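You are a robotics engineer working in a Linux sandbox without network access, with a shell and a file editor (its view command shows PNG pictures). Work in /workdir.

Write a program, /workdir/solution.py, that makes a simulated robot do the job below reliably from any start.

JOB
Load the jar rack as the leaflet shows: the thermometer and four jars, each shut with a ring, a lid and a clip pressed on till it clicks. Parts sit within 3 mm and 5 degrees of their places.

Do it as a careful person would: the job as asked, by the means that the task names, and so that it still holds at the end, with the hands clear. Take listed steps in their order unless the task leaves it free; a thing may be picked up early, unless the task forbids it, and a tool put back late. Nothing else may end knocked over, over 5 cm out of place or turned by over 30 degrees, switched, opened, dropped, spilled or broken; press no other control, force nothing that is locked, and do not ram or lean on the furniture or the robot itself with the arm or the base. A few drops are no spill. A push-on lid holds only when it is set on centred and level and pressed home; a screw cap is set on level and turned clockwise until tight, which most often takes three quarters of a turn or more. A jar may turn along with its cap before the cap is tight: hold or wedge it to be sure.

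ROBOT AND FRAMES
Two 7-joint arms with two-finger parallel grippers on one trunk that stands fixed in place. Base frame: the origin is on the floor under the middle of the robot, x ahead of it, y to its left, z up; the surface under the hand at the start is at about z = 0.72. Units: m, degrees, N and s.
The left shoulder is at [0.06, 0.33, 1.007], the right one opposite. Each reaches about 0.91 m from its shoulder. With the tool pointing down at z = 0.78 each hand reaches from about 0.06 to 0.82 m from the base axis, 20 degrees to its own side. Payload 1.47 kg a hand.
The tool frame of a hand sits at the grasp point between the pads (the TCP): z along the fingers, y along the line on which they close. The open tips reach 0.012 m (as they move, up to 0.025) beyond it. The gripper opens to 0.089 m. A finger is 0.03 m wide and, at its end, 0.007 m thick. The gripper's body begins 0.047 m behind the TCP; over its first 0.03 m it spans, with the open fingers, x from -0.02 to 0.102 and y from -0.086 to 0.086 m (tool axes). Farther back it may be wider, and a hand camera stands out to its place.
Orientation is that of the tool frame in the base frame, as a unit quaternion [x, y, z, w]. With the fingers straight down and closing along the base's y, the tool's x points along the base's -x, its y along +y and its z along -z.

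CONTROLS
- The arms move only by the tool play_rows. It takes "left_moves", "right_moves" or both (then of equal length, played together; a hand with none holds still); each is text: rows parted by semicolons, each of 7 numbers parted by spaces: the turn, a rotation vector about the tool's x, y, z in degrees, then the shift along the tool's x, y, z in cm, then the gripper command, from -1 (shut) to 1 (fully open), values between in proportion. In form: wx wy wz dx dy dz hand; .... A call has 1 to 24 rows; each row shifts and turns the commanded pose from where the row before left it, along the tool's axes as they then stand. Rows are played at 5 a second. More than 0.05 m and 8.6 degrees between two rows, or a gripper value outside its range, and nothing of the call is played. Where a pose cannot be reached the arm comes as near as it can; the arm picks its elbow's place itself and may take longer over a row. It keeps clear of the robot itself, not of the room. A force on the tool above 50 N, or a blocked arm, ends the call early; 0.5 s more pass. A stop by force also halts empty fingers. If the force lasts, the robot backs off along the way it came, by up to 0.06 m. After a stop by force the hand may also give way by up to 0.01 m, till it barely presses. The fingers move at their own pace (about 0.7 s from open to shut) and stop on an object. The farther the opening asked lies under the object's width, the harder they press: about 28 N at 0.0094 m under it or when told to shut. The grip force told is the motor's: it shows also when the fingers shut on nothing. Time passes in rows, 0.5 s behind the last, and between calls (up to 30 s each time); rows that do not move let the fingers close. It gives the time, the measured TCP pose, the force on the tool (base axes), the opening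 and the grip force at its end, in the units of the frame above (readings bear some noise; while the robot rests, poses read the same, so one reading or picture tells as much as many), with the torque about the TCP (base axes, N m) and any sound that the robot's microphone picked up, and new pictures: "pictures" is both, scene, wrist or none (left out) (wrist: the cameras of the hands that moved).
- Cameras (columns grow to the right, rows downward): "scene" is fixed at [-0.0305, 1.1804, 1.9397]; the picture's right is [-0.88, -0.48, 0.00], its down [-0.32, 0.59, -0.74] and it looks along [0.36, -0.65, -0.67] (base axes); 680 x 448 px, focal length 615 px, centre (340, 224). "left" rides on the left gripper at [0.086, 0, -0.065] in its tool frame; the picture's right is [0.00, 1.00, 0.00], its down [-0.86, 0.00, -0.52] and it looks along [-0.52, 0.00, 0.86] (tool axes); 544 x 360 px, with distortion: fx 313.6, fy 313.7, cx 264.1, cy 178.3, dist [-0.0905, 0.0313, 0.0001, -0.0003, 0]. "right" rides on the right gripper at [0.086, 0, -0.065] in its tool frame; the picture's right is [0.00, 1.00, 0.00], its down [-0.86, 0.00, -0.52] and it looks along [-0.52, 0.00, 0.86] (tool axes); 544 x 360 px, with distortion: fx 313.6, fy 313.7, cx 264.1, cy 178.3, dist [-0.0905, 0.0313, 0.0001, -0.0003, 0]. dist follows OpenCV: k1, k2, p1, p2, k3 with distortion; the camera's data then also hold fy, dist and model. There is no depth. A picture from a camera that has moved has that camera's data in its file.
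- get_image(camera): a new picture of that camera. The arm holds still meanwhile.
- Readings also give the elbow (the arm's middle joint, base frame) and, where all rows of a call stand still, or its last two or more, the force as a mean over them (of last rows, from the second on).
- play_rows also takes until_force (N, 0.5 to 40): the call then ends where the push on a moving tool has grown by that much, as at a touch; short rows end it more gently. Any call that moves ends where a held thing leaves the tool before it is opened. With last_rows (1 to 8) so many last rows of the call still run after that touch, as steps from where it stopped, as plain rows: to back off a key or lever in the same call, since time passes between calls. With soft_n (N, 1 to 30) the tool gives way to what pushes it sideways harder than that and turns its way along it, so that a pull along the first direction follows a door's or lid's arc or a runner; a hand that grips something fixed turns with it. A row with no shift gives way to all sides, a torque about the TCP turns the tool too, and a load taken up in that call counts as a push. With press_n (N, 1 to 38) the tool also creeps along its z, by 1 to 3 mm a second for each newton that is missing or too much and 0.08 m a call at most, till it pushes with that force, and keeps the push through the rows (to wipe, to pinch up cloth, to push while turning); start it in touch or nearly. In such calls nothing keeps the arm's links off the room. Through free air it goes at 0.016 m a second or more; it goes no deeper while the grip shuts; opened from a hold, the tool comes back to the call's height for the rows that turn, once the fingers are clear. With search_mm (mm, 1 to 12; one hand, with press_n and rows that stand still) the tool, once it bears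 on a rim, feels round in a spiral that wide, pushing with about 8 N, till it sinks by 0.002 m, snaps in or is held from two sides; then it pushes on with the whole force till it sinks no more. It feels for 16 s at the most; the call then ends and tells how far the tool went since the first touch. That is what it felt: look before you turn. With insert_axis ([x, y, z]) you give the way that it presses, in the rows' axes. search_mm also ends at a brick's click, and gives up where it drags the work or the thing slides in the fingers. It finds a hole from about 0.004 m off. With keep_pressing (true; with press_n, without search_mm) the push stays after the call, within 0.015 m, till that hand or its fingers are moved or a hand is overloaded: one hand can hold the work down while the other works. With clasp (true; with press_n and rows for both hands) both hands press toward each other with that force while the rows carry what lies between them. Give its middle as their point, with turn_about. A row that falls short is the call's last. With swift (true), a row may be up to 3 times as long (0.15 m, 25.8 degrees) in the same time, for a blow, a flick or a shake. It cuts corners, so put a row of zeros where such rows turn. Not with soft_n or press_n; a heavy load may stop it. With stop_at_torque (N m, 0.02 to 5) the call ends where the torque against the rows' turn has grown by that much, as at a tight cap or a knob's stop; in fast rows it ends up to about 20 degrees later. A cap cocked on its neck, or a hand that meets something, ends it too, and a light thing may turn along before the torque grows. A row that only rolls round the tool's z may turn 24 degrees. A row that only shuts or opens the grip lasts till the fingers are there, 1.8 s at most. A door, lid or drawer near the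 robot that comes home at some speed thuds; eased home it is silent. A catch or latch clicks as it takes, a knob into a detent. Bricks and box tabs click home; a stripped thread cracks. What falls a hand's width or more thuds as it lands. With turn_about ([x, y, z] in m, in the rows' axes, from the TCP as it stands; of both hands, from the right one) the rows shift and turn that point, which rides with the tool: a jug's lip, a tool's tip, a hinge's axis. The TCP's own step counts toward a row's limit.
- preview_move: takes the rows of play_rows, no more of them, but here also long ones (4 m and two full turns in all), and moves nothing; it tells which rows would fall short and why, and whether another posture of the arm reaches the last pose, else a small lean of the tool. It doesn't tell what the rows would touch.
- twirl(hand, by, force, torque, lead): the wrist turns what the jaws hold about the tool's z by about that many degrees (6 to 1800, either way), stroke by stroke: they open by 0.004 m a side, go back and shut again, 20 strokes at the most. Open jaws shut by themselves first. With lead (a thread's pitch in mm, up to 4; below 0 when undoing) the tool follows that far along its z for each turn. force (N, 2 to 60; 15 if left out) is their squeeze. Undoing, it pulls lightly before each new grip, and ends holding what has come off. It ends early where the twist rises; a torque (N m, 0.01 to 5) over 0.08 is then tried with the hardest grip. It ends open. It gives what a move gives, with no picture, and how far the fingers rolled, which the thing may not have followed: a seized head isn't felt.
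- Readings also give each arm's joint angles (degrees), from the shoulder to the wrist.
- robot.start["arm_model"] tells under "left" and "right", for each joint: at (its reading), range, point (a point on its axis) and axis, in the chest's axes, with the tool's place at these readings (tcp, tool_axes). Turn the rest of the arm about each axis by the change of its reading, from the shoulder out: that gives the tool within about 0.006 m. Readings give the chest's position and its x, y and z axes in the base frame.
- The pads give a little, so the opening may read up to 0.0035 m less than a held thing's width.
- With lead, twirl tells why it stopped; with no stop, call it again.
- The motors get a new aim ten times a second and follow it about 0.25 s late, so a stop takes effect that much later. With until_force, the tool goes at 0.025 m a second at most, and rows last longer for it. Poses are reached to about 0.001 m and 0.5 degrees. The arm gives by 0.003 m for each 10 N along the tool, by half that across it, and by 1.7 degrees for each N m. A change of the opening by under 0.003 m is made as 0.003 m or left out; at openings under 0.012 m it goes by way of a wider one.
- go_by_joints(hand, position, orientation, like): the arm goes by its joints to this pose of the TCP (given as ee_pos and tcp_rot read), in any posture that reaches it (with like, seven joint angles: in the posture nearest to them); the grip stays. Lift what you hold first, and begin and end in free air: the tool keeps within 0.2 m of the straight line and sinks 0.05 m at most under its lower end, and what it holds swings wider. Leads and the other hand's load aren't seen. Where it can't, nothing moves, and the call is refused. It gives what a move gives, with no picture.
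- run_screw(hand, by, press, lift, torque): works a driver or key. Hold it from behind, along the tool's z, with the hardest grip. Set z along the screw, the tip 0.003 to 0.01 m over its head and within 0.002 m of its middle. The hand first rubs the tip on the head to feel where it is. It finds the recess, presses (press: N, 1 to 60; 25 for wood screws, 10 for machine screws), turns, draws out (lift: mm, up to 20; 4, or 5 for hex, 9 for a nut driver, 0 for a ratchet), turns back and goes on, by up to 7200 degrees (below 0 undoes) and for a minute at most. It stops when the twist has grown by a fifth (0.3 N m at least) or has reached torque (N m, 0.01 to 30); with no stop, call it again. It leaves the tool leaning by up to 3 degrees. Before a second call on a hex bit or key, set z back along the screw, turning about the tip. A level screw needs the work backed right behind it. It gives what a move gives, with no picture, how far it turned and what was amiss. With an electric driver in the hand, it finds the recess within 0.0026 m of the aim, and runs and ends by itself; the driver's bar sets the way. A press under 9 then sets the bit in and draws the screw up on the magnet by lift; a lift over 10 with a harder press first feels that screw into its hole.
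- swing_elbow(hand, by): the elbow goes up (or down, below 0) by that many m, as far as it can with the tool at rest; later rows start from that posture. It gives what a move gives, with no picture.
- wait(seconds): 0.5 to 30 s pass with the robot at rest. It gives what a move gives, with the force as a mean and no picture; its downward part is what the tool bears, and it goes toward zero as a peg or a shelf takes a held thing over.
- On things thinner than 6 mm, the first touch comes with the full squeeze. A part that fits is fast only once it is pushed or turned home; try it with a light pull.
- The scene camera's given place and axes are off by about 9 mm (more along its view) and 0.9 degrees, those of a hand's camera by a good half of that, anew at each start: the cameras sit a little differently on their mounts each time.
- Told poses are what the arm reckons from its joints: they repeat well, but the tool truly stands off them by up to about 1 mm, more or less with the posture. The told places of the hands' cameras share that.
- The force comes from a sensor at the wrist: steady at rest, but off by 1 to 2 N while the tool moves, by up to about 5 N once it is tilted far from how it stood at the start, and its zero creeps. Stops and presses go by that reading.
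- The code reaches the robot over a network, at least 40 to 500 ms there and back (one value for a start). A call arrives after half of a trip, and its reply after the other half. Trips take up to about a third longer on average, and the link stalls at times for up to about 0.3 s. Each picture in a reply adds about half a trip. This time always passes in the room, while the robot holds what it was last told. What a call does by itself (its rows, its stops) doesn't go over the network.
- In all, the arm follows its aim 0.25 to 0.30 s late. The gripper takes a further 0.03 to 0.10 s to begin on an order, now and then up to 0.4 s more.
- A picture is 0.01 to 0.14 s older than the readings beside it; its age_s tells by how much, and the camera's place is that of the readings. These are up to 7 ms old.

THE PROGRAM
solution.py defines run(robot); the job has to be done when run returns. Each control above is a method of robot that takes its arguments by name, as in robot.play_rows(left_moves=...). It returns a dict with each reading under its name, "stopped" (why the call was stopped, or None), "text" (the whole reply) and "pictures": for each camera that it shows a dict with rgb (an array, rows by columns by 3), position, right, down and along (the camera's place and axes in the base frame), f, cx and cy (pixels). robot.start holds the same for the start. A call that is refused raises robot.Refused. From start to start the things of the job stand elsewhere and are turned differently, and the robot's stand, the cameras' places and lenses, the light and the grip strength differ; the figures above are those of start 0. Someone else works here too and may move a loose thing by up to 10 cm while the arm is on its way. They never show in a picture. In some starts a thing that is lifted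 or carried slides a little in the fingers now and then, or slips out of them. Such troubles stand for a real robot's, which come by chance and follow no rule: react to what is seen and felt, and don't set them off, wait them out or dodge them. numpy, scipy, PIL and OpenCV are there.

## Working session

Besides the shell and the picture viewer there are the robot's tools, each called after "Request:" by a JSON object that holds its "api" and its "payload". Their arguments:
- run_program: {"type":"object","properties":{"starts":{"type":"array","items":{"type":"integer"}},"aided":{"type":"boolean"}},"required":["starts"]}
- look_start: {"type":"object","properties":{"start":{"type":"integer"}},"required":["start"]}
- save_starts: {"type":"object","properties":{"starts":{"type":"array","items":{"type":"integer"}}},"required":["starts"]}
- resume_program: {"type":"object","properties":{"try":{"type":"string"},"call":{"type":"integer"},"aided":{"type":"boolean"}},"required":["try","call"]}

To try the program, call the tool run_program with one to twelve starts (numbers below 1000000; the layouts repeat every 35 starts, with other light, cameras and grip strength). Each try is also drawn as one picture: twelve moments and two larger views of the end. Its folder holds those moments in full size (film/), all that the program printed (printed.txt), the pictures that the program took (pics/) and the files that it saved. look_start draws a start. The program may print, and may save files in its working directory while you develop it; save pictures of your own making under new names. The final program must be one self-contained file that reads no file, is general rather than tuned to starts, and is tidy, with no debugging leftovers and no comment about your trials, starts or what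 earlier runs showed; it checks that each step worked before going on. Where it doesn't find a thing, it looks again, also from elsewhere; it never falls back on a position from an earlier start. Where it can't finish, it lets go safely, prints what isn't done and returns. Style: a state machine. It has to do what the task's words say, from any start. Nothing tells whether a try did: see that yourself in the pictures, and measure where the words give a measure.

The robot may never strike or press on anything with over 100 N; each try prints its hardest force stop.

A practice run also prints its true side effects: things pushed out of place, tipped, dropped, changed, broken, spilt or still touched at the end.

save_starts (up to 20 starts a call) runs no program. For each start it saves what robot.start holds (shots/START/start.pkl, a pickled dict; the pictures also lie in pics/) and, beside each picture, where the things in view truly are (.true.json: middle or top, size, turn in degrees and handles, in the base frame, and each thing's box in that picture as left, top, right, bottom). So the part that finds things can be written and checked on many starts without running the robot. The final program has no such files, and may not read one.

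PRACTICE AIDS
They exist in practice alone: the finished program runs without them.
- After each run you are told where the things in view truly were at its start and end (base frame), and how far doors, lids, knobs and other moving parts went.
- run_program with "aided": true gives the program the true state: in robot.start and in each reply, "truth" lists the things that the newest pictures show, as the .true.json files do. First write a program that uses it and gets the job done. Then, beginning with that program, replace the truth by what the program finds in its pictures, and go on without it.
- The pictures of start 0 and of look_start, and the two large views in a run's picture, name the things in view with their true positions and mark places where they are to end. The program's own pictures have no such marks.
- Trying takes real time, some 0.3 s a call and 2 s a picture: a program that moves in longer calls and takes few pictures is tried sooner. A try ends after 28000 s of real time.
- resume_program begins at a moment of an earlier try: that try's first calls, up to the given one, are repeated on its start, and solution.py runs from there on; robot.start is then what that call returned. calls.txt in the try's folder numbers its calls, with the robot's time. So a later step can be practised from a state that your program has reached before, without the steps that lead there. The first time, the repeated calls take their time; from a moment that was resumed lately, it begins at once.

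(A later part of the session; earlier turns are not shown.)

```bash
cd /workdir; dev/lg 029_start59 | head -150
```

```text
SURVEY #0
 #3 swing_elbow 0.03321281703517065 [501.2 319.8 1103.9] F [-0.3 0.8 -0.6] gap 88.4/0.00 0.10N
 #4 look left [19 -38 -17 146 -14 28 12]
 #6 look left [23 18 -29 81 17 62 -6]
 #8 look left [44 5 -18 103 -12 40 18]
 #10 look left [44 5 -18 103 -12 40 18]
 #14 look right [4 -37 -4 146 5 28 -2]
 #16 look right [4 16 -6 81 8 62 -2]
 #18 look right [22 4 5 104 -15 40 20]
 #20 look right [22 5 5 103 -15 40 20]
 find_furniture rack 0.21 (697.2 -60.7 720.0) t0.0 y5.2
 find_furniture jar b 0.40 (675.7 -333.5 720.0) t0.0 y-179.5
 find_furniture lid b 0.48 (678.8 214.3 720.0) t0.0 y179.8
 find_furniture leafl 0.54 (506.2 -77.8 720.0) t0.0 y179.1
 #23 look right [14 36 0 75 6 56 49]
 #25 look right [36 40 3 73 -32 57 12]
 #27 look right [-16 16 43 117 -9 35 -130]
 #31 look left [51 38 -11 79 -14 42 -18]
 #33 look left [29 36 -10 82 30 42 13]
 #35 look left [64 29 -41 101 22 41 115]
SORT_OUT #35
 find_parts lid 0.52 (494.0 260.8 727.8) t180.0
 find_parts clip 0.55 (556.2 323.8 735.0) t90.0 y57.0
 find_parts clip 0.49 (656.6 211.4 735.0) t90.0 y52.2
 find_parts clip 0.48 (789.9 247.3 735.0) t90.0 y-144.7
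 find_parts clip 0.43 (765.5 359.7 731.5) t89.1 y-82.6
 find_parts clip 0.30 (744.6 357.5 742.7) t147.8 y99.1
 find_parts therm 0.42 (601.6 -242.5 798.0) t0.0
INSPECT #35
 #37 look left [49 21 -38 118 5 55 62]
 #39 look left [48 1 -45 144 19 31 107]
 find_parts lid 0.62 (494.1 261.0 727.8) t180.0
 refit lid 0.62 (494.1 261.0 727.8) t180.0
 MOVE lid 0.62 (494.1 261.0 727.8) t180.0 left HANDOVER
GRASP #39
 #41 look left [56 12 -47 134 14 38 120]
 lid 0.42 (494.1 261.1 727.8) t180.0
 #44 [494.2 261.3 749.] F [-0.4 0.7 -0.2] gap 73.9/74.00 0.00N
 left -0.5
 #45 [494.2 261.3 749.2] F [-0.4 0.8 -0.1] gap 53.7/44.50 27.60N
HAND_OVER #46
 #48 [703.1 30.4 974.9] F [-0.7 0.3 -1.] gap 53.7/44.50 27.60N left hand out of reach, approached as far as the arm can: row 5 (row 5: the arm is stretch
 #50 [537.7 238.1 1046.9] F [-0.4 1. -1.1] gap 53.7/44.50 27.50N left hand out of reach, approached as far as the arm can: row 12 (row 12: joint 5, 6 at it
 REFUSED go_by_joints it found no way there; nothing moved
 TROUBLE the left arm can't get there: it found no way there; nothing moved
RECOVER #52
 #53 [548.6 292.3 880.3] F [-0.5 0.7 -0.7] gap 53.2/44.50 27.80N left hand out of reach, approached as far as the arm can: row 21 (row 21: joint 6, 7 at it
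 #54 [565.1 287.4 892.8] F [-0.5 0.6 -1.1] gap 53.2/44.50 27.10N
 #55 [554.5 281.8 978.9] F [-0.3 0.7 -0.7] gap 53.2/44.50 27.40N left hand out of reach, approached as far as the arm can: row 4 (row 4: joint 6, 7 at its
 REFUSED go_by_joints it found no way there; nothing moved
 TROUBLE the left arm can't get there: it found no way there; nothing moved
RECOVER #57
 #58 [545.8 287.4 900.9] F [-0.3 0.9 -1.2] gap 53.2/44.50 27.50N left hand out of reach, approached as far as the arm can: row 2 (row 2: joint 6, 7 at its
 #59 [562.8 286.6 920.6] F [-0.3 1.1 -0.9] gap 53.2/44.50 27.60N
 #60 [555.1 282.2 978.6] F [-0.3 0.8 -0.8] gap 53.2/44.50 27.40N left hand out of reach, approached as far as the arm can: row 3 (row 3: joint 6, 7 at its
 REFUSED go_by_joints it found no way there; nothing moved
 TROUBLE the left arm can't get there: it found no way there; nothing moved
RECOVER #62
 #64 [492.8 260.6 819.6] F [-0.4 0.6 -0.7] gap 53.2/44.50 27.00N
 #65 swing_elbow 0.09566779342938103 [493.5 261. 819.1] F [-0.4 0.7 -0.7] gap 53.2/0.00 27.10N
 #66 look left [32 37 -34 98 -156 -53 20]
 #67 [494.1 261. 819.4] F [-0.4 0.7 -0.7] gap 53.2/44.50 27.40N
 #68 [493.7 260.7 749.1] F [-0.6 0.9 0.1] gap 53.2/44.50 27.20N !touch
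 left -0.2 touch
INSPECT #71
 #72 [536.9 254.4 1061.7] F [-0.2 0.8 -0.3] gap 88.4/88.90 0.20N left hand out of reach, approached as far as the arm can: row 10 (row 10: joint 5, 6 at it
 #74 go_by_joints [581.9 246.5 1074.4] F [-0.3 0.6 -0.1] gap 88.4/0.00 0.10N
 #76 look left [23 7 -4 122 -17 50 22]
 #78 look left [11 -13 -10 148 -2 31 70]
 find_parts lid 0.61 (494.2 260.8 727.8) t180.0 ERR [0.2 -0.2 -0.2] t180 y130.0
INSPECT #78
 #80 look left [15 7 -7 133 0 40 68]
 #82 look left [27 26 -1 108 -27 67 54]
 find_parts lid 0.56 (494.4 261.0 727.8) t180.0 ERR [0.4 -0. -0.2] t180 y130.0
 refit lid 0.55 (494.3 261.0 727.8) t180.0 ERR [0.3 -0. -0.2] t180 y130.0
 MOVE lid 0.55 (494.3 261.0 727.8) t180.0 ERR [0.3 -0. -0.2] t180 y130.0 left HANDOVER
GRASP #82
 #84 look left [-27 10 36 134 -10 38 -127]
 lid 0.49 (494.0 260.9 727.8) t180.0 ERR [0. -0.1 -0.2] t180 y130.0
 #87 [494.9 261.2 748.9] F [-0.5 0.9 0.] gap 73.7/74.00 0.10N
 left 0.0
 #88 [494.9 261.3 749.2] F [-0.5 1.1 0.5] gap 53.9/44.50 23.70N
HAND_OVER #89
 #91 swing_elbow 0.04365604130096856 [649.2 20.2 1000.8] F [-0.9 0.2 -0.8] gap 53.9/0.00 23.40N
 #94 look right [-10 38 13 92 84 84 140]
 lid 0.43 (650.2 -0.2 1002.0) t90.6 ERR [1.2 0.8 1.] t90 y180.0
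 #96 [650.2 -12.1 1002.4] F [0.2 -0.6 0.] gap 88.9/88.90 0.10N
 #97 [650. -11.7 1002.2] F [0.2 -0.8 0.1] gap 53.7/44.50 27.60N
RECOVER #99
 #101 [657.6 -5.2 862.6] F [0.6 0.8 0.5] gap 53.7/44.50 27.90N !the force on the tool passed
 TROUBLE a move was !the force on the tool passed its limit at 80 N (the readings are from after the stop); the commanded pose is now the measured one
RECOVER #102
 #103 [654.6 -7.5 866.6] F [-1.3 -0.7 3.9] gap 53.7/44.50 27.40N !the force on the tool passed
 TROUBLE a move was !the force on the tool passed its limit at 69 N (the readings are from after the stop); the commanded pose is now the measured one
RECOVER #104
 #105 [653.8 -6.2 864.1] F [-2. -0.9 4.4] gap 53.7/44.50 27.20N !the force on the tool passed
 TROUBLE a move was !the force on the tool passed its limit at 65 N (the readings are from after the stop); the commanded pose is now the measured one
RECOVER #106
 #107 [655.5 -5.7 863.5] F [-1.5 -0.8 5.1] gap 53.7/44.50 27.20N !the force on the tool passed
 TROUBLE a move was !the force on the tool passed its limit at 78 N (the readings are from after the stop); the commanded pose is now the measured one
RECOVER #108
 #109 [652.8 -6.3 864.8] F [-2. -1.3 4.6] gap 53.7/44.50 26.90N !the force on the tool passed
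 TROUBLE a move was !the force on the tool passed its limit at 64 N (the readings are from after the stop); the commanded pose is now the measured one
RECOVER #110
 #111 [650.9 -7.2 866.4] F [-0.9 -0.5 3.2] gap 53.7/44.50 27.40N !the force on the tool passed
 TROUBLE a move was !the force on the tool passed its limit at 50 N (the readings are from after the stop); the commanded pose is now the measured one
RECOVER #112
 #113 [655.7 -5.7 863.3] F [-0.7 0.4 2.9] gap 53.7/44.50 27.40N !the force on the tool passed
 TROUBLE a move was !the force on the tool passed its limit at 81 N (the readings are from after the stop); the commanded pose is now the measured one
RECOVER #114
 #115 [655.8 -6.2 863.8] F [-0.3 0.3 2.] gap 53.7/44.50 27.00N !the force on the tool passed
 TROUBLE a move was !the force on the tool passed its limit at 79 N (the readings are from after the stop); the commanded pose is now the measured one
RECOVER #116
 #117 [653.1 -6.3 864.1] F [-1.3 -1.2 4.] gap 53.7/44.50 27.30N !the force on the tool passed
 TROUBLE a move was !the force on the tool passed its limit at 64 N (the readings are from after the stop); the commanded pose is now the measured one
RECOVER #118
 #119 [654.7 -6.2 863.5] F [-0.8 -0.1 4.9] gap 53.7/44.50 26.70N !the force on the tool passed
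 TROUBLE a move was !the force on the tool passed its limit at 61 N (the readings are from after the stop); the commanded pose is now the measured one
RECOVER #120
 #121 [656.1 -5.6 862.7] F [1.7 0.3 4.2] gap 53.7/44.50 27.30N !the force on the tool passed
 TROUBLE a move was !the force on the tool passed its limit at 78 N (the readings are from after the stop); the commanded pose is now the measured one
END
```

```bash
cd /workdir; cat src/a_base.py src/b_arm.py
```

```text
"""Loads the jar rack as its leaflet shows: jars, rings, lids, clips, thermometer.

The hand cameras find the parts by fitting edge models, a height map keeps the
hands clear of everything else, and a state machine takes one part at a time to
its seat and checks it there. Units are metres, radians and newtons.
"""
from contextlib import suppress
from dataclasses import dataclass
from functools import cache, cached_property, partial
from itertools import product
from operator import attrgetter

import cv2
import numpy as np
from scipy import ndimage
from scipy.linalg import block_diag
from scipy.spatial.transform import Rotation

X, Y, Z = np.eye(3)
DEG = np.pi / 180


def dot(a, b):
    return np.einsum("...i,...i", a, b)


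def unit(v):
    return v / np.maximum(np.sqrt(dot(v, v)), 1e-12)[..., None]


def ramp(value, off, on):
    return np.clip((value - off) / (on - off), 0, 1)


def turn(axis, angle):
    """Rotation matrices about an axis; the angle may be an array."""
    vectors = np.asarray(angle, float)[..., None] * axis
    return Rotation.from_rotvec(vectors.reshape(-1, 3)).as_matrix().reshape(vectors.shape + (3,))


def rotvec(rot):
    return Rotation.from_matrix(rot.reshape(-1, 3, 3)).as_rotvec().reshape(rot.shape[:-1])


def wrapped(angle):
    return (angle + np.pi) % (2 * np.pi) - np.pi


def spin_of(rot):
    """The part of a rotation that is about z."""
    return np.arctan2(rot[..., 1, 0] - rot[..., 0, 1], rot[..., 0, 0] + rot[..., 1, 1])


def aligning(a, b):
    """The least rotation that takes direction a to direction b."""
    axis = np.cross(a, b)
    return turn(unit(axis), np.arctan2(np.linalg.norm(axis), a @ b))


def pose(rot, pos):
    """Homogeneous transforms from (stacks of) rotations and positions."""
    rot, pos = np.asarray(rot, float), np.asarray(pos, float)
    out = np.zeros(np.broadcast_shapes(rot.shape[:-2], pos.shape[:-1]) + (4, 4))
    out[..., :3, :3], out[..., :3, 3], out[..., 3, 3] = rot, pos, 1
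    return out


def apply(frame, points):
    return points @ np.swapaxes(frame[..., :3, :3], -1, -2) + frame[..., None, :3, 3]


def shifted(frame, by):
    return pose(frame[..., :3, :3], place_of(frame) + by)


def place_of(frame):
    return frame[..., :3, 3]


def tilt_of(frame):
    return np.arccos(np.clip(frame[..., 2, 2], -1, 1))


def angle_between(a, b):
    return np.linalg.norm(rotvec(a[:3, :3].T @ b[:3, :3]))


def apart(a, b):
    """Horizontal distance between points."""
    return np.linalg.norm(np.asarray(a)[..., :2] - np.asarray(b)[..., :2], axis=-1)


def grid(*axes):
    return np.stack(np.meshgrid(*axes, indexing="ij"), -1).reshape(-1, len(axes))


def around(reach, step):
    count = round(reach / step)
    return np.arange(-count, count + 1) * step


def spaced(low, high, step):
    return np.linspace(low, high, 1 + int(np.ceil((high - low) / step)))


def motion(step):
    """Transforms from rows of a shift and a rotation vector."""
    return pose(turn(step[..., 3:], 1.0), step[..., :3])


class Trouble(Exception):
    """A step did not work out; the state machine looks again and goes on."""


class OutOfReach(Trouble):
    """An arm came to the end of its reach or of a joint."""


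# ---------------------------------------------------------------- the arms

FULL_GAP = 0.0889
CAMERA_MOUNT = pose(Rotation.from_matrix(np.array(
    [[0, 1, 0], [-0.8552, 0, -0.5183], [-0.5183, 0, 0.8552]]).T).as_matrix(), [0.086, 0, -0.065])
WRIST = pose(np.eye(3), [0, 0, -0.25])
FINGERS_DOWN = np.diag([1.0, -1.0, -1.0])


def tip_depth(gap):
    """How far the finger tips reach beyond the TCP; they swing on 55 mm links."""
    return np.sqrt(0.055 ** 2 - (0.0355 - (FULL_GAP - gap) / 2) ** 2) - 0.030


class Arm:
    """One arm: its kinematics, and the pose and opening that it was last told."""

    def __init__(self, robot, side):
        self.robot, self.side, self.reading = robot, side, robot.start
        model = robot.start["arm_model"][side]
        origin, chest = np.array(robot.start["chest position"]), np.array(robot.start["chest axes"])
        self.at, self.limits = np.radians(model["at"]), np.radians(model["range"])
        self.points = origin + np.array(model["point"]) @ chest
        self.axes = unit(np.array(model["axis"]) @ chest)
        self.tool = pose(Rotation.from_matrix((np.array(model["tool_axes"]) @ chest).T).as_matrix(),
                         origin + np.array(model["tcp"]) @ chest)
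        self.skews = np.cross(np.eye(3)[None], self.axes[:, None])
        self.shoulder = self.points[0]
        self.outward = np.sign(self.shoulder[1])
        self.aim = self.measured
        self.gap, self.clicks, self.trail = FULL_GAP, 0, []

    def read(self, name):
        return np.array(self.reading[f"{self.side}_{name}"])

    @property
    def measured(self):
        return pose(Rotation.from_quat(self.read("tcp_rot")).as_matrix(), self.read("ee_pos"))

    @property
    def joints(self):
        return np.radians(self.read("joint angles"))

    @property
    def wound_up(self):
        """Whether rows have let the joints drift round against each other."""
        q = self.joints
        return abs(q[2]) > 80 * DEG or abs(q[4]) > 120 * DEG or np.abs(q[:, None] - self.limits).min() < 8 * DEG

    def raised(self, swing, lean, roll=0.0):
        """The tool's pose and the joints with the hand high and pointing down, the upper arm at a small lean."""
        q = np.array([swing, lean, 0, 97 * DEG - lean, 0, 83 * DEG, roll])
        return self.forward(q[None])[0][0], q

    def forward(self, q):
        """Tool poses, joint places and joint axes for rows of joint angles."""
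        change = q - self.at
        rot, shift = np.tile(np.eye(3), (len(q), 1, 1)), np.zeros((len(q), 3))
        points, axes = [], []
        for i, skew in enumerate(self.skews):
            points.append(rot @ self.points[i] + shift)
            axes.append(rot @ self.axes[i])
            angle = change[:, i, None, None]
            rot = rot @ (np.eye(3) + np.sin(angle) * skew + (1 - np.cos(angle)) * (skew @ skew))
            shift = points[-1] - rot @ self.points[i]
        return pose(rot, shift) @ self.tool, np.stack(points, 1), np.stack(axes, 1)

    def solve(self, tools):
        """Elbow-up joint angles for tool poses, and how much each strains the arm (inf: no way)."""
        way = place_of(tools @ WRIST) - self.shoulder
        q = np.tile([0, 0.4, 0, 1.8, 0, 0.9, 0], (len(tools), 1))
        q[:, 0] = np.arctan2(way[:, 1], way[:, 0]) * self.axes[0, 2]
        now, _, axes = self.forward(q)
        q[:, 6] = spin_of(np.linalg.inv(now) @ tools) * np.sign(dot(axes[:, 6], now[:, :3, 2]))
        for pull in np.geomspace(0.05, 0.001, 18):
            now, points, axes = self.forward(q)
            error = np.c_[place_of(tools) - place_of(now),
                          0.3 * rotvec(tools[:, :3, :3] @ np.swapaxes(now[:, :3, :3], 1, 2))]
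            slope = np.concatenate([np.cross(axes, place_of(now)[:, None] - points), 0.3 * axes], 2)
            rest = pull ** 2 * np.array([0, 0, 1, 0, 0.15, 0, 0])
            normal = slope @ np.swapaxes(slope, 1, 2) + np.diag(rest + 2e-4)
            step = np.linalg.solve(normal, slope @ error[..., None] - (rest * q)[..., None])[..., 0]
            q += step * np.minimum(1, 0.5 / np.maximum(np.abs(step).max(1, keepdims=True), 1e-9))
            q[:, 3] = np.maximum(q[:, 3], 35 * DEG)
        q[:, 6] = wrapped(q[:, 6])
        room = np.minimum(q - self.limits[:, 0], self.limits[:, 1] - q).min(1)
        stretch = np.linalg.norm(points[:, 4] - self.shoulder, axis=1)
        strain = (np.clip((stretch - 0.60) / 0.03, 0, None) ** 2 + np.clip(1 - room / 0.6, 0, None) ** 2
                  + 0.5 * q[:, 2] ** 2 + 0.3 * q[:, 4] ** 2 + ramp(q[:, 5], 0.4, 0))
        good = (np.linalg.norm(error, axis=1) < 0.001) & (room > 12 * DEG) & (stretch < 0.640)
        return q, np.where(good, strain, np.inf)

    def route(self, goal):
        """Poses on the way to a goal. The wrist goes straight, and the tool turns about the vertical whichever
        way round the joints allow, so that what is upright at both ends stays upright between them."""
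        turns = self.forward(np.linspace(self.joints, self.solve(goal[None])[0][0], 30))[0][:, :3, :3]
        swept = rotvec(turns[1:] @ np.swapaxes(turns[:-1], 1, 2))[:, 2].sum()
        change = goal[:3, :3] @ self.aim[:3, :3].T
        spin = swept + wrapped(spin_of(change) - swept)
        lean = rotvec(turn(Z, -spin) @ change)
        count = max(np.hypot(spin, np.linalg.norm(lean)) / (7.5 * DEG), np.linalg.norm(place_of(goal - self.aim)) / 0.03)
        share = np.linspace(0, 1, int(count) + 2)
        wrists = np.linspace(place_of(self.aim @ WRIST), place_of(goal @ WRIST), len(share))
        return pose(turn(Z, share * spin) @ turn(lean, share) @ self.aim[:3, :3], wrists) @ np.linalg.inv(WRIST)

    def play(self, goals=(), gap=None, step=0.04, rest=0, **options):
        """Takes the tool through the poses in straight lines. Returns why it stopped, or None.

        After a stop, the trail holds the last poses on the way, latest first.
        """
        self.gap = self.gap if gap is None else gap
        grip = np.clip(2 * self.gap / FULL_GAP - 1, -1, 1)
        path = [self.aim]
        for goal in goals:
            first = path[-1]
            shift, twist = place_of(goal) - place_of(first), rotvec(first[:3, :3].T @ goal[:3, :3])
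            count = int(np.ceil(max(np.linalg.norm(shift) / step, np.linalg.norm(twist) / (8 * DEG), 1e-6)))
            path += [pose(first[:3, :3] @ turn(twist, part), place_of(first) + part * shift)
                     for part in np.arange(1, count + 1) / count]
        path += [path[-1]] * (rest if len(goals) else max(rest, 1))
        for first in range(0, len(path) - 1, 24):
            part = path[first:first + 25]
            rows = [np.linalg.inv(a) @ b for a, b in zip(part, part[1:])]
            text = ";".join(" ".join(f"{v:.4f}" for v in [*rotvec(row[:3, :3]) / DEG, *100 * place_of(row), grip])
                            for row in rows)
            self.reading = self.robot.play_rows(**{self.side + "_moves": text}, pictures="none", **options)
            self.clicks += "snap" in self.reading["text"]
            stopped = self.reading["stopped"] or ("out of reach" in self.reading["text"] and "out of reach")
            if stopped:
                self.aim = self.measured
                reached = first + np.argmin(np.linalg.norm((part - self.aim)[:, :3] * (0.2, 0.2, 0.2, 1), axis=(1, 2)))
                self.trail = path[:max(reached, 1)][::-1][:2]
                return stopped
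            self.aim = part[-1]
        return None

    def jump(self, tool, like):
        """Goes to a pose by the joints, in the posture nearest to the given one."""
        try:
            self.reading = self.robot.go_by_joints(
                hand=self.side, position=place_of(tool).tolist(), like=np.degrees(like).tolist(),
                orientation=Rotation.from_matrix(tool[:3, :3]).as_quat().tolist())
        except self.robot.Refused as refusal:
            raise Trouble(f"the {self.side} arm can't get there: {refusal}") from None
        self.aim = self.measured if self.reading["stopped"] else tool
        if self.reading["stopped"]:
            raise Trouble(f"the {self.side} arm was stopped: {self.reading['stopped']}")


def tool_for_view(eye, target, heading):
    """Tool poses that put the hand camera at eye, facing target, its picture's top toward heading."""
    along = unit(target - eye)
    right = turn(Z, heading) @ -Y
    right = unit(right - along * np.sum(right * along, -1, keepdims=True))
    return pose(np.stack([right, np.cross(along, right), along], -1), eye) @ np.linalg.inv(CAMERA_MOUNT)
```

```bash
cd /workdir; cat src/f_plan.py
```

```text
# ---------------------------------------------------------------- room for the hand

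HOVER = 0.07
HAND_BODY = np.concatenate([solid.skin(0.016) for solid in (
    Block((-22, 33), (-52, 52), (-100, -47)), Block((-38, 40), (-52, 52), (-145, -100)),
    Block((-57, -30), (-18, 18), (-120, -72)), Block((38, 72), (-15, 15), (-125, -90)),
    Block((72, 103), (-15, 15), (-100, -59)), Block((103, 116), (-15, 15), (-100, -75)),
    Drum(42, (-200, -145)), Drum(55, (-300, -200)))])


@cache
def hand_cloud(width, slack):
    """The hand while it opens from a width by a slack a side: points, and the room they need beside and below."""
    fingers = finger_solids(width, slack)
    gap = 1000 * (width + 2 * slack)
    knuckles = [Block((-10, 10), sorted((side * 500 * width, side * (58 + gap / 3))), (-75, -24 - 370 * width))
                for side in (-1, 1)]
    return [(np.concatenate([solid.skin(0.004) for solid in fingers[::3]]), 0.0015, 0.0),
            (np.concatenate([solid.skin(0.007) for solid in fingers[1::3] + fingers[2::3] + knuckles]), 0.003, 0.002),
            (HAND_BODY, 0.0075, 0.003)]


def backed_off(tools, by=0.02):
    """Tool poses drawn back along the pads, as nearly upward as may be."""
    closing = tools[..., :3, 1]
    return shifted(tools, by * unit(Z - closing * closing[..., 2:]))


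class Ground:
    """The height of everything on the table, as a map."""
    CELL = 0.0015
    XS, YS = np.arange(0.05, 1.2, CELL), around(0.95, CELL)

    def __init__(self, clutter, things=()):
        self.height = np.broadcast_to(clutter, (len(self.XS), len(self.YS))).astype(np.float32)
        self.widened = [self.height]
        for thing in things:
            solids, inverse = thing.kind.shape.solids, np.linalg.inv(thing.frame)
            i, j = self.cells(apply(thing.frame, np.concatenate([solid.corners for solid in solids])))
            rows, columns = slice(max(i.min() - 1, 0), i.max() + 2), slice(max(j.min() - 1, 0), j.max() + 2)
            tops, patch = grid(self.XS[rows], self.YS[columns], [TABLE + 0.5]), self.height[rows, columns]
            hit = first_hit(solids, apply(inverse, tops), apply(inverse, tops - 0.5 * Z), -0.0002)
            patch[:] = np.maximum(patch, TABLE + 0.5 - 0.0002 - 0.5 * hit.reshape(patch.shape))

    def cells(self, points):
        return tuple(np.clip((points[..., i] - axis[0]) / self.CELL + 0.5, 0, len(axis) - 1).astype(int)
                     for i, axis in enumerate((self.XS, self.YS)))

    def under(self, points, margin):
        """The greatest height within a margin of each point."""
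        steps = round(margin / self.CELL)
        while len(self.widened) <= steps:
            brush = cv2.getStructuringElement(cv2.MORPH_CROSS if len(self.widened) % 2 == 0 else cv2.MORPH_RECT, (3, 3))
            self.widened.append(cv2.dilate(self.widened[-1], brush))
        return self.widened[steps][self.cells(points)]

    def clearance(self, tools, cloud):
        """How far each pose could sink before the cloud lacks room; only the sign counts once it is below zero."""
        room = np.full(len(tools), np.inf)
        for points, beside, below in cloud:
            alive = np.flatnonzero(room > 0)
            for first in range(0, len(alive), 200):
                part = alive[first:first + 200]
                places = apply(tools[part], points)
                room[part] = np.minimum(room[part], np.min(places[..., 2] - self.under(places, beside), 1) - below)
        return room

    def room_to_grip(self, tools, width, slack):
        """The hand's clearance at gripping poses and on its way into them."""
        room = self.clearance(tools, hand_cloud(width, slack))
        slanted = (room > 0) & (np.abs(tools[:, 2, 1]) > 0.1)
        room[slanted] = np.minimum(room[slanted], self.clearance(backed_off(tools[slanted]), hand_cloud(width, slack)))
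        return room

    def strain(self, arm, tools):
        """As Arm.solve, but also without a way where the forearm would come near something."""
        q, strain = arm.solve(tools)
        joints = arm.forward(q)[1]
        forearm = joints[:, 4, None] + np.linspace(0, 1, 7)[:, None] * (joints[:, 3] - joints[:, 4])[:, None]
        clear = np.all(forearm[..., 2] - 0.07 > self.under(forearm, 0.045), 1)
        return q, np.where(clear, strain, np.inf)

    def open_spots(self, count=7):
        """Flat places with much room round them, within easy reach."""
        height = self.height[::4, ::4]
        brush = cv2.getStructuringElement(cv2.MORPH_ELLIPSE, (21, 21))
        flat = (cv2.dilate(height, brush) - cv2.erode(height, brush) < 0.001) & (height < BOARD + 0.001)
        room = ndimage.distance_transform_edt(height < BOARD + 0.004) * 4 * self.CELL
        spots = np.c_[grid(self.XS[::4], self.YS[::4]), height.ravel()]
        merit = np.where(flat, np.minimum(room, 0.16), -np.inf).ravel() - 0.3 * apart(spots, (0.5, 0))
        found = []
        while len(found) < count and np.isfinite(merit.max()):
            found.append(spots[np.argmax(merit)])
            merit[apart(spots, found[-1]) < 0.12] = -np.inf
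        return found


TABLE_SPOTS = grid(Ground.XS[::4], Ground.YS[::4], [TABLE]).reshape(len(Ground.XS[::4]), -1, 3)


def bare_table(views):
    return np.any([(view.paint("table", pixels) > 0.3) & view.sees(pixels)
                   for view in views for pixels in [view.project(TABLE_SPOTS)]], 0)


def table_ends(views):
    """The least and the greatest y at which the table is seen; walls and cupboards may stand beyond."""
    depth = ndimage.binary_opening(bare_table(views), np.ones((5, 5))).sum(0) * 4 * Ground.CELL
    return Ground.YS[::4][depth > 0.06][[0, -1]]


def find_clutter(views, things):
    """Heights for whatever else covers the table, and for all that is not seen to be table."""
    known = Ground(TABLE, things).under(TABLE_SPOTS, 0.012) > TABLE + 0.001
    covered = ndimage.binary_opening(~(known | bare_table(views)), np.ones((5, 5)))
    rise = np.minimum(ndimage.distance_transform_edt(covered) * 4 * Ground.CELL * 0.8, 0.05)
    return TABLE + np.kron(rise, np.ones((4, 4)))[:len(Ground.XS), :len(Ground.YS)]


# ---------------------------------------------------------------- grips

@dataclass(eq=False)
class Hold:
    """Two faces of a thing for the pads (sizes in mm).

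    The jaws close along the axis across the middle; the hand comes from the given angles round that axis.
    The face holds samples of the faces, of which the pads should cover as many as wanted.
    The hold bears the thing up to the given tilt.
    """
    axis: np.ndarray
    middle: tuple
    width: float
    face: np.ndarray
    wanted: int
    angles: range
    cost: float = 0.0
    seats: bool = True
    tilt: float = 181


def rim_hold(width, low, high, wanted, angles, **more):
    return Hold(Y, (0, 0, (low + high) / 2), width, grid([0], [0], np.arange(low + 0.25, high, 0.5)),
                2 * wanted, angles, **more)


BLOCK_SIDE = grid(around(10, 2), [0], np.arange(10, 21, 2))
HOLDS = {
    JAR: [rim_hold(54, 25, 30, 5, range(-40, 41, 10), tilt=25),
          rim_hold(48, -22, 18, 24, range(-150, 151, 10), cost=0.5)],
    RING: [rim_hold(54, -1.5, 1.5, 3, range(-35, 36, 7))],
    LID: [rim_hold(54, -8, 2.6, 8, range(-40, 41, 8)), rim_hold(54, -8, 2.6, 8, range(150, 211, 10), seats=False)],
    CLIP: [Hold(Y, (0, 0, 15), 12, BLOCK_SIDE, 45, range(-40, 41, 10)),
           Hold(X, (0, 0, -3), 60.3, grid([0], around(5, 1), np.arange(-19, 10, 2)), 50, range(-180, 180, 10), 0.5),
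           Hold(Z, (0, 0, 15), 12.4, grid(around(10, 2), around(5, 1), [15]), 70,
                (*range(-140, -39, 10), *range(40, 141, 10)), 0.3, False),
           Hold(Y, (0, 0, 15), 12, BLOCK_SIDE, 45, range(140, 221, 10), 1, False),
           Hold(X, (28.95, 0, -5), 2.4, grid([29], around(5, 1), np.arange(-14, 6, 2)), 60, range(40, 321, 10), 2, False)],
    THERMOMETER: [rim_hold(17.8, 53, 65, 11, range(-40, 41, 10)),
                  rim_hold(15, 15, 45, 20, range(-120, 121, 10), cost=1)]}


def tried(tools, failures):
    """How often each pose, or one much like it, has failed."""
    return sum((np.linalg.norm(place_of(tools) - place_of(failure), axis=1) < 0.02)
               & (np.sum(tools[:, :3, :3] * failure[:3, :3], (1, 2)) > 2.85) for failure in failures)


class Grips:
    """All grips on a kind of thing: the tool's pose in the thing's frame, the hold, and how poor the grip is."""

    def __init__(self, kind):
        turns, rows = [], []
        places = grid(around(12, 4), (-6, -3, 0, 2, 4, 6, 8, 11, 14, 18)) / 1000
        for index, hold in enumerate(HOLDS[kind]):
            width, front = hold.width / 1000, X if hold.axis is Z else -Z
            for angle, flip in product(hold.angles, (1,) if kind.spins or hold.axis is Y else (1, -1)):
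                closing, along = flip * hold.axis, turn(hold.axis, angle * DEG) @ front
                rot = np.c_[np.cross(closing, along), closing, along]
                middles = np.c_[places[:, 0], 0 * places[:, 0], tip_depth(width) - places[:, 1]]
                tools = pose(rot, np.array(hold.middle) / 1000 - middles @ rot.T)
                x, _, z = np.moveaxis(apply(np.linalg.inv(tools), hold.face / 1000), -1, 0)
                cover = np.sum((np.abs(x) < 0.013) & (np.abs(tip_depth(width) - 0.014 - z) < 0.013), 1) / hold.wanted
                skin = apply(np.linalg.inv(tools), kind.shape.skin)
                blocked = np.any([np.all((skin > solid.low + 0.0004) & (skin < solid.high - 0.0004), -1).any(1)
                                  for solid in finger_solids(width + 0.0004, 0.003) + [PALM]], 0)
                cost = hold.cost + 2 * np.clip(1 - cover, 0, 1) ** 2 + (places[:, 0] / 0.025) ** 2
                if kind in (RING, LID):
                    cost += ramp(np.abs(unit(place_of(tools @ CAMERA_MOUNT))[:, 2]), np.cos(55 * DEG), np.cos(75 * DEG))
                rows += [(tool, len(turns), index, poor) for tool, poor, good
                         in zip(tools, cost, (cover > 0.35) & ~blocked) if good]
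                turns.append(pose(rot, np.array(hold.middle) / 1000 - 0.012 * along))
        self.kind, self.turns = kind, np.array(turns)
        self.tools, self.turn, self.hold, self.cost = map(np.array, zip(*rows))
        self.seats = np.array([hold.seats for hold in HOLDS[kind]])[self.hold]
        self.spins = pose(headings(15 if kind.spins else 180), 0 * Z)

    def options(self, frames, arms, ground, failures=()):
        """The cost of each grip for each resting pose and arm, and the spin of the thing that gives it."""
        frames = frames[:, None] @ self.spins
        rough = frames[:, :, None] @ self.turns
        down = rough[..., 2, 2] < -np.cos(66 * DEG)
        down &= np.abs(rough[..., 2, 1]) < np.sin(42 * DEG)
        strain = np.full((len(arms),) + down.shape, np.inf)
        for own, arm in zip(strain, arms):
            near = down & (np.linalg.norm(place_of(rough @ WRIST) - arm.shoulder, axis=-1) < 0.72)
            if near.any():
                own[near] = ground.strain(arm, shifted(rough[near], 0.04 * Z))[1]
        strain = (strain + 0.8 * (1 + rough[..., 2, 2]) + 2 * rough[..., 2, 1] ** 2)[..., self.turn]
        cramp = np.full(strain.shape[1:], np.inf)
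        for index, hold in enumerate(HOLDS[self.kind]):
            borne = tilt_of(frames)[..., None] < hold.tilt * DEG
            which = np.nonzero(np.isfinite(strain).any(0) & (self.hold == index) & borne)
            tools = frames[which[:2]] @ self.tools[which[2]]
            room = ground.room_to_grip(tools, hold.width / 1000, SLACKS[-1])
            fits = room > 0.0007
            cost = np.where(fits, 0.8 * ramp(room, 0.0025, 0.0007), np.inf)
            cost[fits] += 0.5 * (ground.room_to_grip(tools[fits], hold.width / 1000, SLACKS[1]) < 0.0007)
            cramp[which] = cost + 1.5 * tried(tools, failures)
        cost = np.moveaxis(strain + cramp, 0, 1)
        return cost.min(2), cost.argmin(2)


PALM = Block((-25, 36), (-55, 55), (-100, -43))
SLACKS = 0.010, 0.0065, 0.0035
grips_on = cache(Grips)


@dataclass(eq=False)
class Move:
    """One pick and place: to a seat, or (seat None) to a free spot for a better grip, or (no target) to the other hand."""
    thing: Thing
    arm: Arm
    hold: Hold
    grip: np.ndarray
    source: np.ndarray
    target: np.ndarray = None
    seat: int = None


def levelled(thing):
    """The thing's frame; if it is round, spun so that its x is level."""
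    frame = thing.frame
    if not thing.kind.spins or tilt_of(frame) < 0.01:
        return frame
    level = unit(np.cross(Z, frame[:3, 2]))
    return pose(np.c_[level, np.cross(frame[:3, 2], level), frame[:3, 2]], thing.place)


def stages_for(kind, ground):
    """Poses in which a kind of part may be set down for a while."""
    return np.concatenate([shifted(kind.resting(turns, spot[2]), spot * (1, 1, 0))
                           for spot in ground.open_spots() for turns in kind.stands])


def plan_move(things, seats, arms, ground_without, failures):
    """The first move of the cheapest way to bring one of the things to one of the seats, or None."""
    kind, ground = things[0].kind, ground_without(None)
    grips = grips_on(kind)
    step_cost = 2 + grips.cost
    sources = np.array([levelled(thing) for thing in things])
    picks, pick_spins = map(np.concatenate, zip(*[grips.options(source[None], arms, ground_without(thing), failures)
                                                  for thing, source in zip(things, sources)]))
    targets = np.array(list(seats.values()))
    places, place_spins = grips.options(shifted(targets, kind.drop * Z), arms, ground, failures)
    places = np.where(grips.seats, places, np.inf)
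    hardest = np.argsort(-np.minimum(places.min((1, 2)), 99) * np.isfinite(places.min((1, 2))))[0]
    onward = np.where(np.arange(len(targets)) == hardest, 0, np.inf)
    if np.min(picks.min(0) + places[hardest] + step_cost) > 5:
        stages = stages_for(kind, ground)
        more, more_spins = grips.options(stages, arms, ground, failures)
        targets, places, place_spins = (np.concatenate(both) for both in
                                        ((targets, stages), (places, more), (place_spins, more_spins)))
        onward = np.r_[onward, np.full(len(stages), np.inf)]
        for _ in range(3):
            ahead = np.min(places + onward[:, None, None], 0) + step_cost
            onward[len(seats):] = np.min(more + ahead, (1, 2))
    ahead = places + onward[:, None, None]
    total = picks + np.where((kind is LID) & ~grips.seats, 9, ahead.min(0)) + step_cost
    if not np.isfinite(total.min()):
        return None
    thing, arm, grip = np.unravel_index(np.argmin(total), total.shape)
    target = np.argmin(ahead[:, arm, grip])
    move = Move(things[thing], arms[arm], HOLDS[kind][grips.hold[grip]], grips.tools[grip],
                sources[thing] @ grips.spins[pick_spins[thing, arm, grip]])
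    if np.isfinite(ahead[target, arm, grip]):
        move.target = targets[target] @ grips.spins[place_spins[target, arm, grip]]
        move.seat = list(seats)[target] if target < len(seats) else None
    return move


def plan_hand_over(load, giver, taker, ground):
    """Poses in which two hands face each other round a lid, with their jaws crosswise."""
    turns = turn(Z, np.radians((-30, 0, 30)))[:, None] @ turn(X, giver.outward * np.pi / 2) @ headings(15)
    frames = pose(turns.reshape(-1, 1, 3, 3), grid((0.45, 0.55, 0.65), [0], (1.0, 1.1))).reshape(-1, 4, 4)
    offers = frames @ np.linalg.inv(load.frame)
    closing = np.linalg.inv(load.frame)[:3, 1] * (1, 1, 0)
    grip = pose(np.c_[unit(closing), np.cross(-Z, unit(closing)), -Z], (tip_depth(0.054) - 0.010) * Z)
    cost = 0
    for arm, tools in (giver, offers), (taker, frames @ grip), (taker, frames @ shifted(grip, HOVER * Z)):
        cost += np.where(ground.clearance(tools, hand_cloud(FULL_GAP, 0.0)) > 0.03, ground.strain(arm, tools)[1], np.inf)
    if not np.isfinite(cost.min()):
        raise Trouble("no way to turn the lid over")
    return offers[np.argmin(cost)], grip


def plan_press(clip, arms, ground):
    """The arm and the pose at which the lowest edge of its shut finger tips bears on the middle of a clip's top."""
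    heading, lean = (grid(range(0, 360, 15), range(-50, 51, 10)) * DEG).T
    turns = turn(Z, heading) @ FINGERS_DOWN @ turn(Y, lean)
    edges = np.outer(-0.013 * np.sign(lean), X) + tip_depth(0) * Z
    tools = pose(turns, clip.place + 0.0212 * Z - dot(turns, edges[:, None]))
    cost = np.abs(lean) + 2 * np.abs(turns[:, :, 2] @ clip.frame[:3, 1])
    cost[ground.room_to_grip(tools, 0.0, SLACKS[-1]) < 0.002] = np.inf
    cost = cost + [ground.strain(arm, shifted(tools, 0.04 * Z))[1] for arm in arms]
    if not np.isfinite(cost.min()):
        raise Trouble("no way to press on the clip")
    arm, best = np.unravel_index(np.argmin(cost), cost.shape)
    return arms[arm], tools[best]


def plan_set_down(load, move, ground, failures):
    """The tool's pose that puts a load back, or else on a free spot; failing that, on whatever lies below."""
    frames = np.concatenate([move.source[None], stages_for(load.kind, ground)])[:, None] @ grips_on(load.kind).spins
    tools = frames.reshape(-1, 4, 4) @ np.linalg.inv(load.frame)
    cost = 2.0 * (np.arange(len(tools)) >= frames.shape[1]) + tools[:, 2, 2] + 9 * tried(tools, failures)
    fits = (tools[:, 2, 2] < -0.4) & (ground.room_to_grip(tools, move.hold.width / 1000, SLACKS[-1]) > -0.001)
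    cost[fits] += ground.strain(move.arm, shifted(tools[fits], HOVER * Z))[1]
    cost[~fits] = np.inf
    if np.isfinite(cost.min()):
        return tools[np.argmin(cost)]
    return shifted(move.arm.aim, (TABLE - (move.arm.aim @ load.frame)[2, 3]) * Z)
```

```bash
cd /workdir; sed -n 1,330p src/g_job.py
```

```text
# ---------------------------------------------------------------- what is where

SEAT_HEIGHTS = {JAR: 0.049, RING: 0.0805, LID: 0.0897, CLIP: 0.091, THERMOMETER: 0.078}
TUBE = len(CUPS)
JAR_TOP = BOARD + 0.08


class Bench:
    """What is known of the table: the furniture, the loose parts, and the stack of parts on each seat of the rack.

    Hints are where parts may be. One with a score was glimpsed there; one without is a place to search round.
    """

    def __init__(self):
        self.furniture, self.loose, self.hints = {}, [], []
        self.stacks, self.clicked = [[] for _ in range(TUBE + 1)], set()
        self.clutter, self.ends = TABLE + 0.28, np.array([-0.6, 0.6])

    @property
    def seated(self):
        return sum(self.stacks, [])

    @property
    def things(self):
        return [*self.furniture.values(), *self.loose, *self.seated]

    def others(self, thing):
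        return [other for other in self.things if other is not thing]

    def ground(self, without=None):
        """The height map, with walls beyond the table's ends."""
        walls = 2.0 * ((Ground.YS < self.ends[0]) | (Ground.YS > self.ends[1]))
        return Ground(self.clutter + walls, self.others(without) + [hint for hint in self.hints if hint.score])

    def airspace(self):
        """The ground for free moves: while jars are loose, one may have been put anywhere."""
        floor = JAR_TOP if self.furniture and self.due is JAR else TABLE
        return Ground(np.clip(self.ground().height, floor, TABLE + 0.28))

    def missing(self, kind):
        return kind.count - sum(thing.kind is kind for thing in self.things)

    def suspect(self, kind, place):
        self.hints.insert(0, Thing(kind, pose(np.eye(3), (*place[:2], BOARD))))

    def doubt(self, thing):
        """Asks for a close look at a thing's place, and then for a search round it."""
        self.suspect(thing.kind, thing.place)
        self.hints.insert(0, Thing(thing.kind, thing.frame, thing.kind.sure))

    def weed(self):
        """Drops the hints that known parts account for."""
        self.hints = [hint for hint in self.hints if self.missing(hint.kind) and not (
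            hint.score and any(np.linalg.norm(hint.place - thing.place) < 0.02 for thing in self.loose))]

    def seat_frame(self, kind, seat):
        """Where a part belongs. The rack's x is kept on the side of its square that lies nearest to the base's y."""
        rack, stack = self.furniture[RACK].frame, self.stacks[seat]
        middle = apply(rack, np.c_[np.r_[CUPS, [[0, 0]]] / 1000, np.zeros(TUBE + 1)])[seat]
        if stack:
            middle = stack[-1 if kind is CLIP else 0].place
        return pose(rack[:3, :3], (*middle[:2], TABLE + SEAT_HEIGHTS[kind]))

    def bearer(self, seat):
        """What the next part on a seat comes to lie on; None for no seat."""
        return None if seat is None else [self.furniture[RACK], *self.stacks[seat]][-1]

    def open_seats(self, kind):
        level, seats = (0, [TUBE]) if kind is THERMOMETER else (PARTS.index(kind), range(TUBE))
        return {seat: self.seat_frame(kind, seat) for seat in seats if len(self.stacks[seat]) == level}

    def seats_near(self, kind, place=None, reach=np.inf):
        return [frame for frame in self.open_seats(kind).values()
                if place is None or apart(place_of(frame), place) < reach]

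    @property
    def due(self):
        """The kind of part whose turn it is."""
        return next((kind for kind in PARTS if self.open_seats(kind)), None)

    @property
    def unpressed(self):
        """The seats on which a clip stands that has not clicked yet."""
        return [seat for seat, stack in enumerate(self.stacks)
                if stack and stack[-1].kind is CLIP and seat not in self.clicked]

    @property
    def undone(self):
        done = [part.kind for part in self.seated if part.kind is not CLIP] + [CLIP] * len(self.clicked)
        return [kind.name for kind in PARTS if done.count(kind) < kind.count]

    def adopt(self, thing, views):
        """Notes a part that was found: as seated if it lies on an open seat, or else as loose."""
        for seat, frame in self.open_seats(thing.kind).items():
            if np.linalg.norm(thing.place - place_of(frame)) < 0.01:
                seated = lies_at(thing.kind, frame, views, self.things)
                if seated:
                    return self.stacks[seat].append(seated)
        return self.loose.append(thing)

    def move_rack(self, frame):
        rack = self.furniture[RACK]
        frame = nearest_turn(frame, 90, rack.frame[:3, 0])
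        for thing in self.seated:
            thing.frame = frame @ np.linalg.inv(rack.frame) @ thing.frame
        rack.frame = frame


# ---------------------------------------------------------------- moving and looking

TOUCH, PUSH = 4.0, 36.0
SURVEY_SPOTS = (((0.52, 0.33, 1.21), (0.62, 0.28, TABLE), 0), ((0.76, 0.33, 1.20), (0.68, 0.28, TABLE), 0),
                ((0.66, 0.06, 1.20), (0.69, 0.08, TABLE), -15))


def nearest_turn(frame, step, heading):
    """The frame, turned about its z by the multiple of a step that brings its x nearest to a heading."""
    return max(frame @ pose(headings(step), 0 * Z), key=lambda option: option[:3, 0] @ heading)


def hovering(tool):
    return shifted(backed_off(tool), (HOVER - 0.02) * Z)


def eased(need):
    """The least amounts along a way that meet each need and change gently."""
    steps = np.arange(len(need))
    return np.maximum(need - 0.02 * np.abs(steps - steps[:, None]), 0).max(1)[:, None]


class Body:
    """Both arms with their cameras. One works while the other is parked; the load is posed in the tool's frame."""

    def __init__(self, robot, bench):
        self.robot, self.bench = robot, bench
        self.arms = [Arm(robot, side) for side in ("left", "right")]
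        self.lenses = {arm: Lens(robot.start["pictures"][arm.side]) for arm in self.arms}
        self.parked = set()
        self.load = None

    def play(self, arm, *goals, **options):
        """As Arm.play, but a stop is trouble, unless it is the touch that was asked for."""
        stopped = arm.play(goals, **options)
        if stopped and "left the tool" in stopped and self.load:
            self.lose_load(arm)
        if stopped and "until_force" not in options:
            arm.play(arm.trail, step=0.02)
            raise (OutOfReach if stopped == "out of reach" else Trouble)(f"a move was {stopped}")
        return bool(stopped)

    def lose_load(self, arm):
        kind, self.load = self.load.kind, None
        self.bench.suspect(kind, place_of(arm.measured))
        raise Trouble(f"the {kind.name} slipped out of the fingers")

    def carried(self, tool):
        return [Thing(self.load.kind, tool @ self.load.frame)] if self.load else []

    def bulk(self, arm):
        """Points all over the hand and its load, with the room that they need in free moves."""
        points = [part[0] for part in hand_cloud(arm.gap, 0.0)]
        points += [apply(load.frame, load.kind.shape.skin) for load in self.carried(np.eye(4))]
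        return np.concatenate(points), 0.02, 0.018

    def park(self, arm):
        if arm not in self.parked:
            self.reach(arm, arm.raised(-18 * DEG, 10 * DEG)[0])
            self.parked.add(arm)

    def travel(self, arm, goal):
        for other in self.arms:
            if other is not arm:
                self.park(other)
        self.parked.discard(arm)
        self.reach(arm, goal)

    def reach(self, arm, goal):
        """Takes the tool to a pose. A poor posture of the arm is put right; with a load, only if it has to be."""
        with suppress(OutOfReach):
            if self.load or not arm.wound_up:
                self.sweep(arm, goal)
                if self.load or not arm.wound_up:
                    return
        self.unwind(arm)
        self.sweep(arm, goal)

    def unwind(self, arm):
        """With the upper arm about upright, the joints can turn back while the hand hardly moves."""
        q = arm.solve(arm.aim[None])[0][0]
        swing, roll = np.clip(q[0], -10 * DEG, 60 * DEG), np.clip(q[6], -2, 2)
        with suppress(OutOfReach):
            self.sweep(arm, arm.raised(swing, 2 * DEG, roll)[0])
        arm.jump(*arm.raised(swing, 10 * DEG, roll))

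    def sweep(self, arm, goal):
        """Takes the tool to a pose, high enough over everything on the way and within the table's ends."""
        way, bulk = arm.route(goal), self.bulk(arm)
        for side, end in zip((-1, 1), self.bench.ends):
            out = np.max(side * apply(way, bulk[0])[..., 1], 1)
            way = shifted(way, -side * eased(out - max(side * end, out[0], out[-1])) * Y)
        lift = eased(-self.bench.airspace().clearance(way, [bulk])) * (len(way) > 2)
        self.play(arm, *shifted(way, lift * Z)[int(lift[0, 0] < 0.002):], goal, step=0.048, rest=1)
        droop = arm.forward(arm.solve(goal[None])[0])[1][0, 3, 2] - arm.read("elbow")[2]
        if droop > 0.03:
            arm.reading = self.robot.swing_elbow(hand=arm.side, by=float(droop))

    def regard(self, arm, tool, thing=None):
        """A picture from over a pose; from a little aside, if the load or something else would hide the thing."""
        offsets = grid(around(0.06, 0.03), around(0.06, 0.03), [0])
        tools, cost = shifted(hovering(tool), offsets), np.linalg.norm(offsets, axis=1)
        if thing:
            ground, others = self.bench.ground(), self.bench.others(thing)
            shown = np.array([exposure(thing, Outlook(self.lenses[arm], place, arm.gap), others + self.carried(place))
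                              for place in tools])
            fits = np.isfinite(ground.strain(arm, tools)[1]) & (ground.clearance(tools, [self.bulk(arm)]) > 0)
            cost = np.where(fits | (cost == 0), 2.5 * cost - np.minimum(shown / (shown.max() + 1), 0.75), np.inf)
        self.travel(arm, tools[np.argmin(cost)])
        return self.look(arm)

    def look(self, arm):
        picture = self.robot.get_image(camera=arm.side)["pictures"][arm.side]
        return View(picture, self.lenses[arm], float(arm.read("finger_gap")))

    def look_at(self, point, distance, count=2, arms=None):
        """Pictures of a point from well apart, by the arm that gets there most easily."""
        heading, bearing, rise, farther = grid(*[np.arange(0, 360, 30) * DEG] * 2, np.radians((48, 60, 72, 88)), (0, 0.1)).T
        ways = np.c_[np.cos(rise) * np.cos(bearing), np.cos(rise) * np.sin(bearing), np.sin(rise)]
        tools = tool_for_view(point + (distance + farther[:, None]) * ways, point, heading)
        ground, airspace = self.bench.ground(), self.bench.airspace()
        sight = point + 0.01 * Z + np.arange(0.05, distance, 0.01)[:, None] * ways[:, None]
        cost = 0.1 * np.sum(ground.under(sight, 0.009) > sight[..., 2], 1) + np.abs(rise - 60 * DEG)
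        cost += 1 + tools[:, 2, 2] + 12 * farther
        cloud = [(part[0], 0.02, 0.015) for part in hand_cloud(FULL_GAP, 0.0)]
        cost[np.minimum(ground.clearance(tools, cloud), airspace.clearance(tools, cloud)) < 0] = np.inf
        options = {arm: ground.strain(arm, tools) for arm in arms or self.arms}
        arm = min(options, key=lambda arm: np.sort(cost + options[arm][1])[8] + 0.3 * (arm in self.parked))
        (q, strain), views = options[arm], []
        for _ in range(count):
            total = cost + strain + 0.4 * np.abs(q - arm.joints).max(1)
            if not np.isfinite(total.min()):
                break
            self.travel(arm, tools[np.argmin(total)])
            views.append(self.look(arm))
            alike = ways @ ways[np.argmin(total)]
            cost = np.where(alike < np.cos(15 * DEG), cost + 4 * ramp(alike, np.cos(50 * DEG), 1), np.inf)
        return views

    def lower(self, arm, desired, view, beyond=0.0):
        """Goes down to a pose as seen in the view, and beyond it, till a touch.

        Returns whether there was a touch, and the height that is left over the pose.
        """
        goal = pose(arm.aim[:3, :3] @ view.tool[:3, :3].T @ desired[:3, :3], place_of(desired + arm.aim - view.tool))
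        entry = backed_off(goal)
        self.play(arm, shifted(entry, (arm.aim[2, 3] - entry[2, 3]) * Z), rest=1)
        sag = arm.aim[2, 3] - arm.measured[2, 3]
        creep = [backed_off(goal, by) for by in spaced(-beyond, 0.006, 0.002)[::-1]]
        touched = self.play(arm, entry, *creep, step=0.01, until_force=TOUCH)
        return touched, arm.measured[2, 3] + sag - goal[2, 3]

    def rise(self, arm):
        self.play(arm, backed_off(arm.aim), hovering(arm.aim), step=0.015, rest=1)

    def open_round(self, arm, tool, width):
        """Opens the fingers round a thing as widely as is handy and as there is room for."""
        ground = self.bench.ground()
        slack = next((slack for slack in SLACKS if ground.room_to_grip(tool[None], width, slack)[0] > 0), SLACKS[-1])
        arm.play(gap=width + 2 * slack, rest=1)

    def let_go(self, arm):
        self.load = None
        self.open_round(arm, arm.aim, round(float(arm.read("finger_gap")), 3))
        self.rise(arm)
        arm.play(gap=FULL_GAP, rest=1)

    def grip(self, arm, kind, width):
        if kind is RING:
            self.pinch_lightly(arm, width)
        else:
            arm.play(gap=max(width - 0.0095, 0), rest=2)
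        if not -0.006 < arm.read("finger_gap") - width < 0.004:
            raise Trouble(f"the fingers did not close on the {kind.name}")

    @staticmethod
    def pinch_lightly(arm, width):
        """Feels for the opening at which the pads just hold a rubber ring; a harder grip squeezes it out."""
        gap = width - 0.002
        for attempt in range(14):
            arm.play(gap=gap, rest=2)
            force = arm.read("grip_force")
            if 0.25 < force < 1.05:
                return
            arm.play(gap=gap + 0.006)
            gap += min((force - 0.6) / 3000, 0.0003 if attempt else 0.002) if force > 1 else -0.00015
        raise Trouble("no light grip on the ring")

    @staticmethod
    def press(arm, force):
        """Pushes down harder and harder, yielding sideways, till something clicks or gives way; then eases off.

        Returns how far the tool sank.
        """
        aim, start, rest = arm.aim, place_of(arm.measured), arm.read("ft_force")
        for _ in range(12):
            push = arm.read("ft_force") - rest
            if arm.clicks or np.linalg.norm(push) > force or start[2] - arm.measured[2, 3] > 0.004:
                break
            if arm.play([shifted(arm.aim, push * (1, 1, 0) / 3000 - min(force / 4000, 0.004) * Z)], step=0.002):
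                break
        arm.play([shifted(aim, place_of(arm.measured) - start)], step=0.005, rest=1)
        return start[2] - arm.measured[2, 3]

    def coax(self, arm, left):
        """Lets a load that bears on a chamfer find its way in. Returns the height that is left then."""
        level = arm.measured[2, 3] - left
        if self.press(arm, 9) > 0.002:
            self.play(arm, shifted(arm.aim, (level - 0.007 - arm.measured[2, 3]) * Z), step=0.002, until_force=TOUCH)
        return arm.measured[2, 3] - level


# ---------------------------------------------------------------- the state machine

class Job:
    """Each state is a method that returns the next one."""
    MOST_TROUBLES, MOST_MOVES, MOST_SURVEYS = 40, 70, 7

    def __init__(self, robot):
        self.bench = Bench()
```

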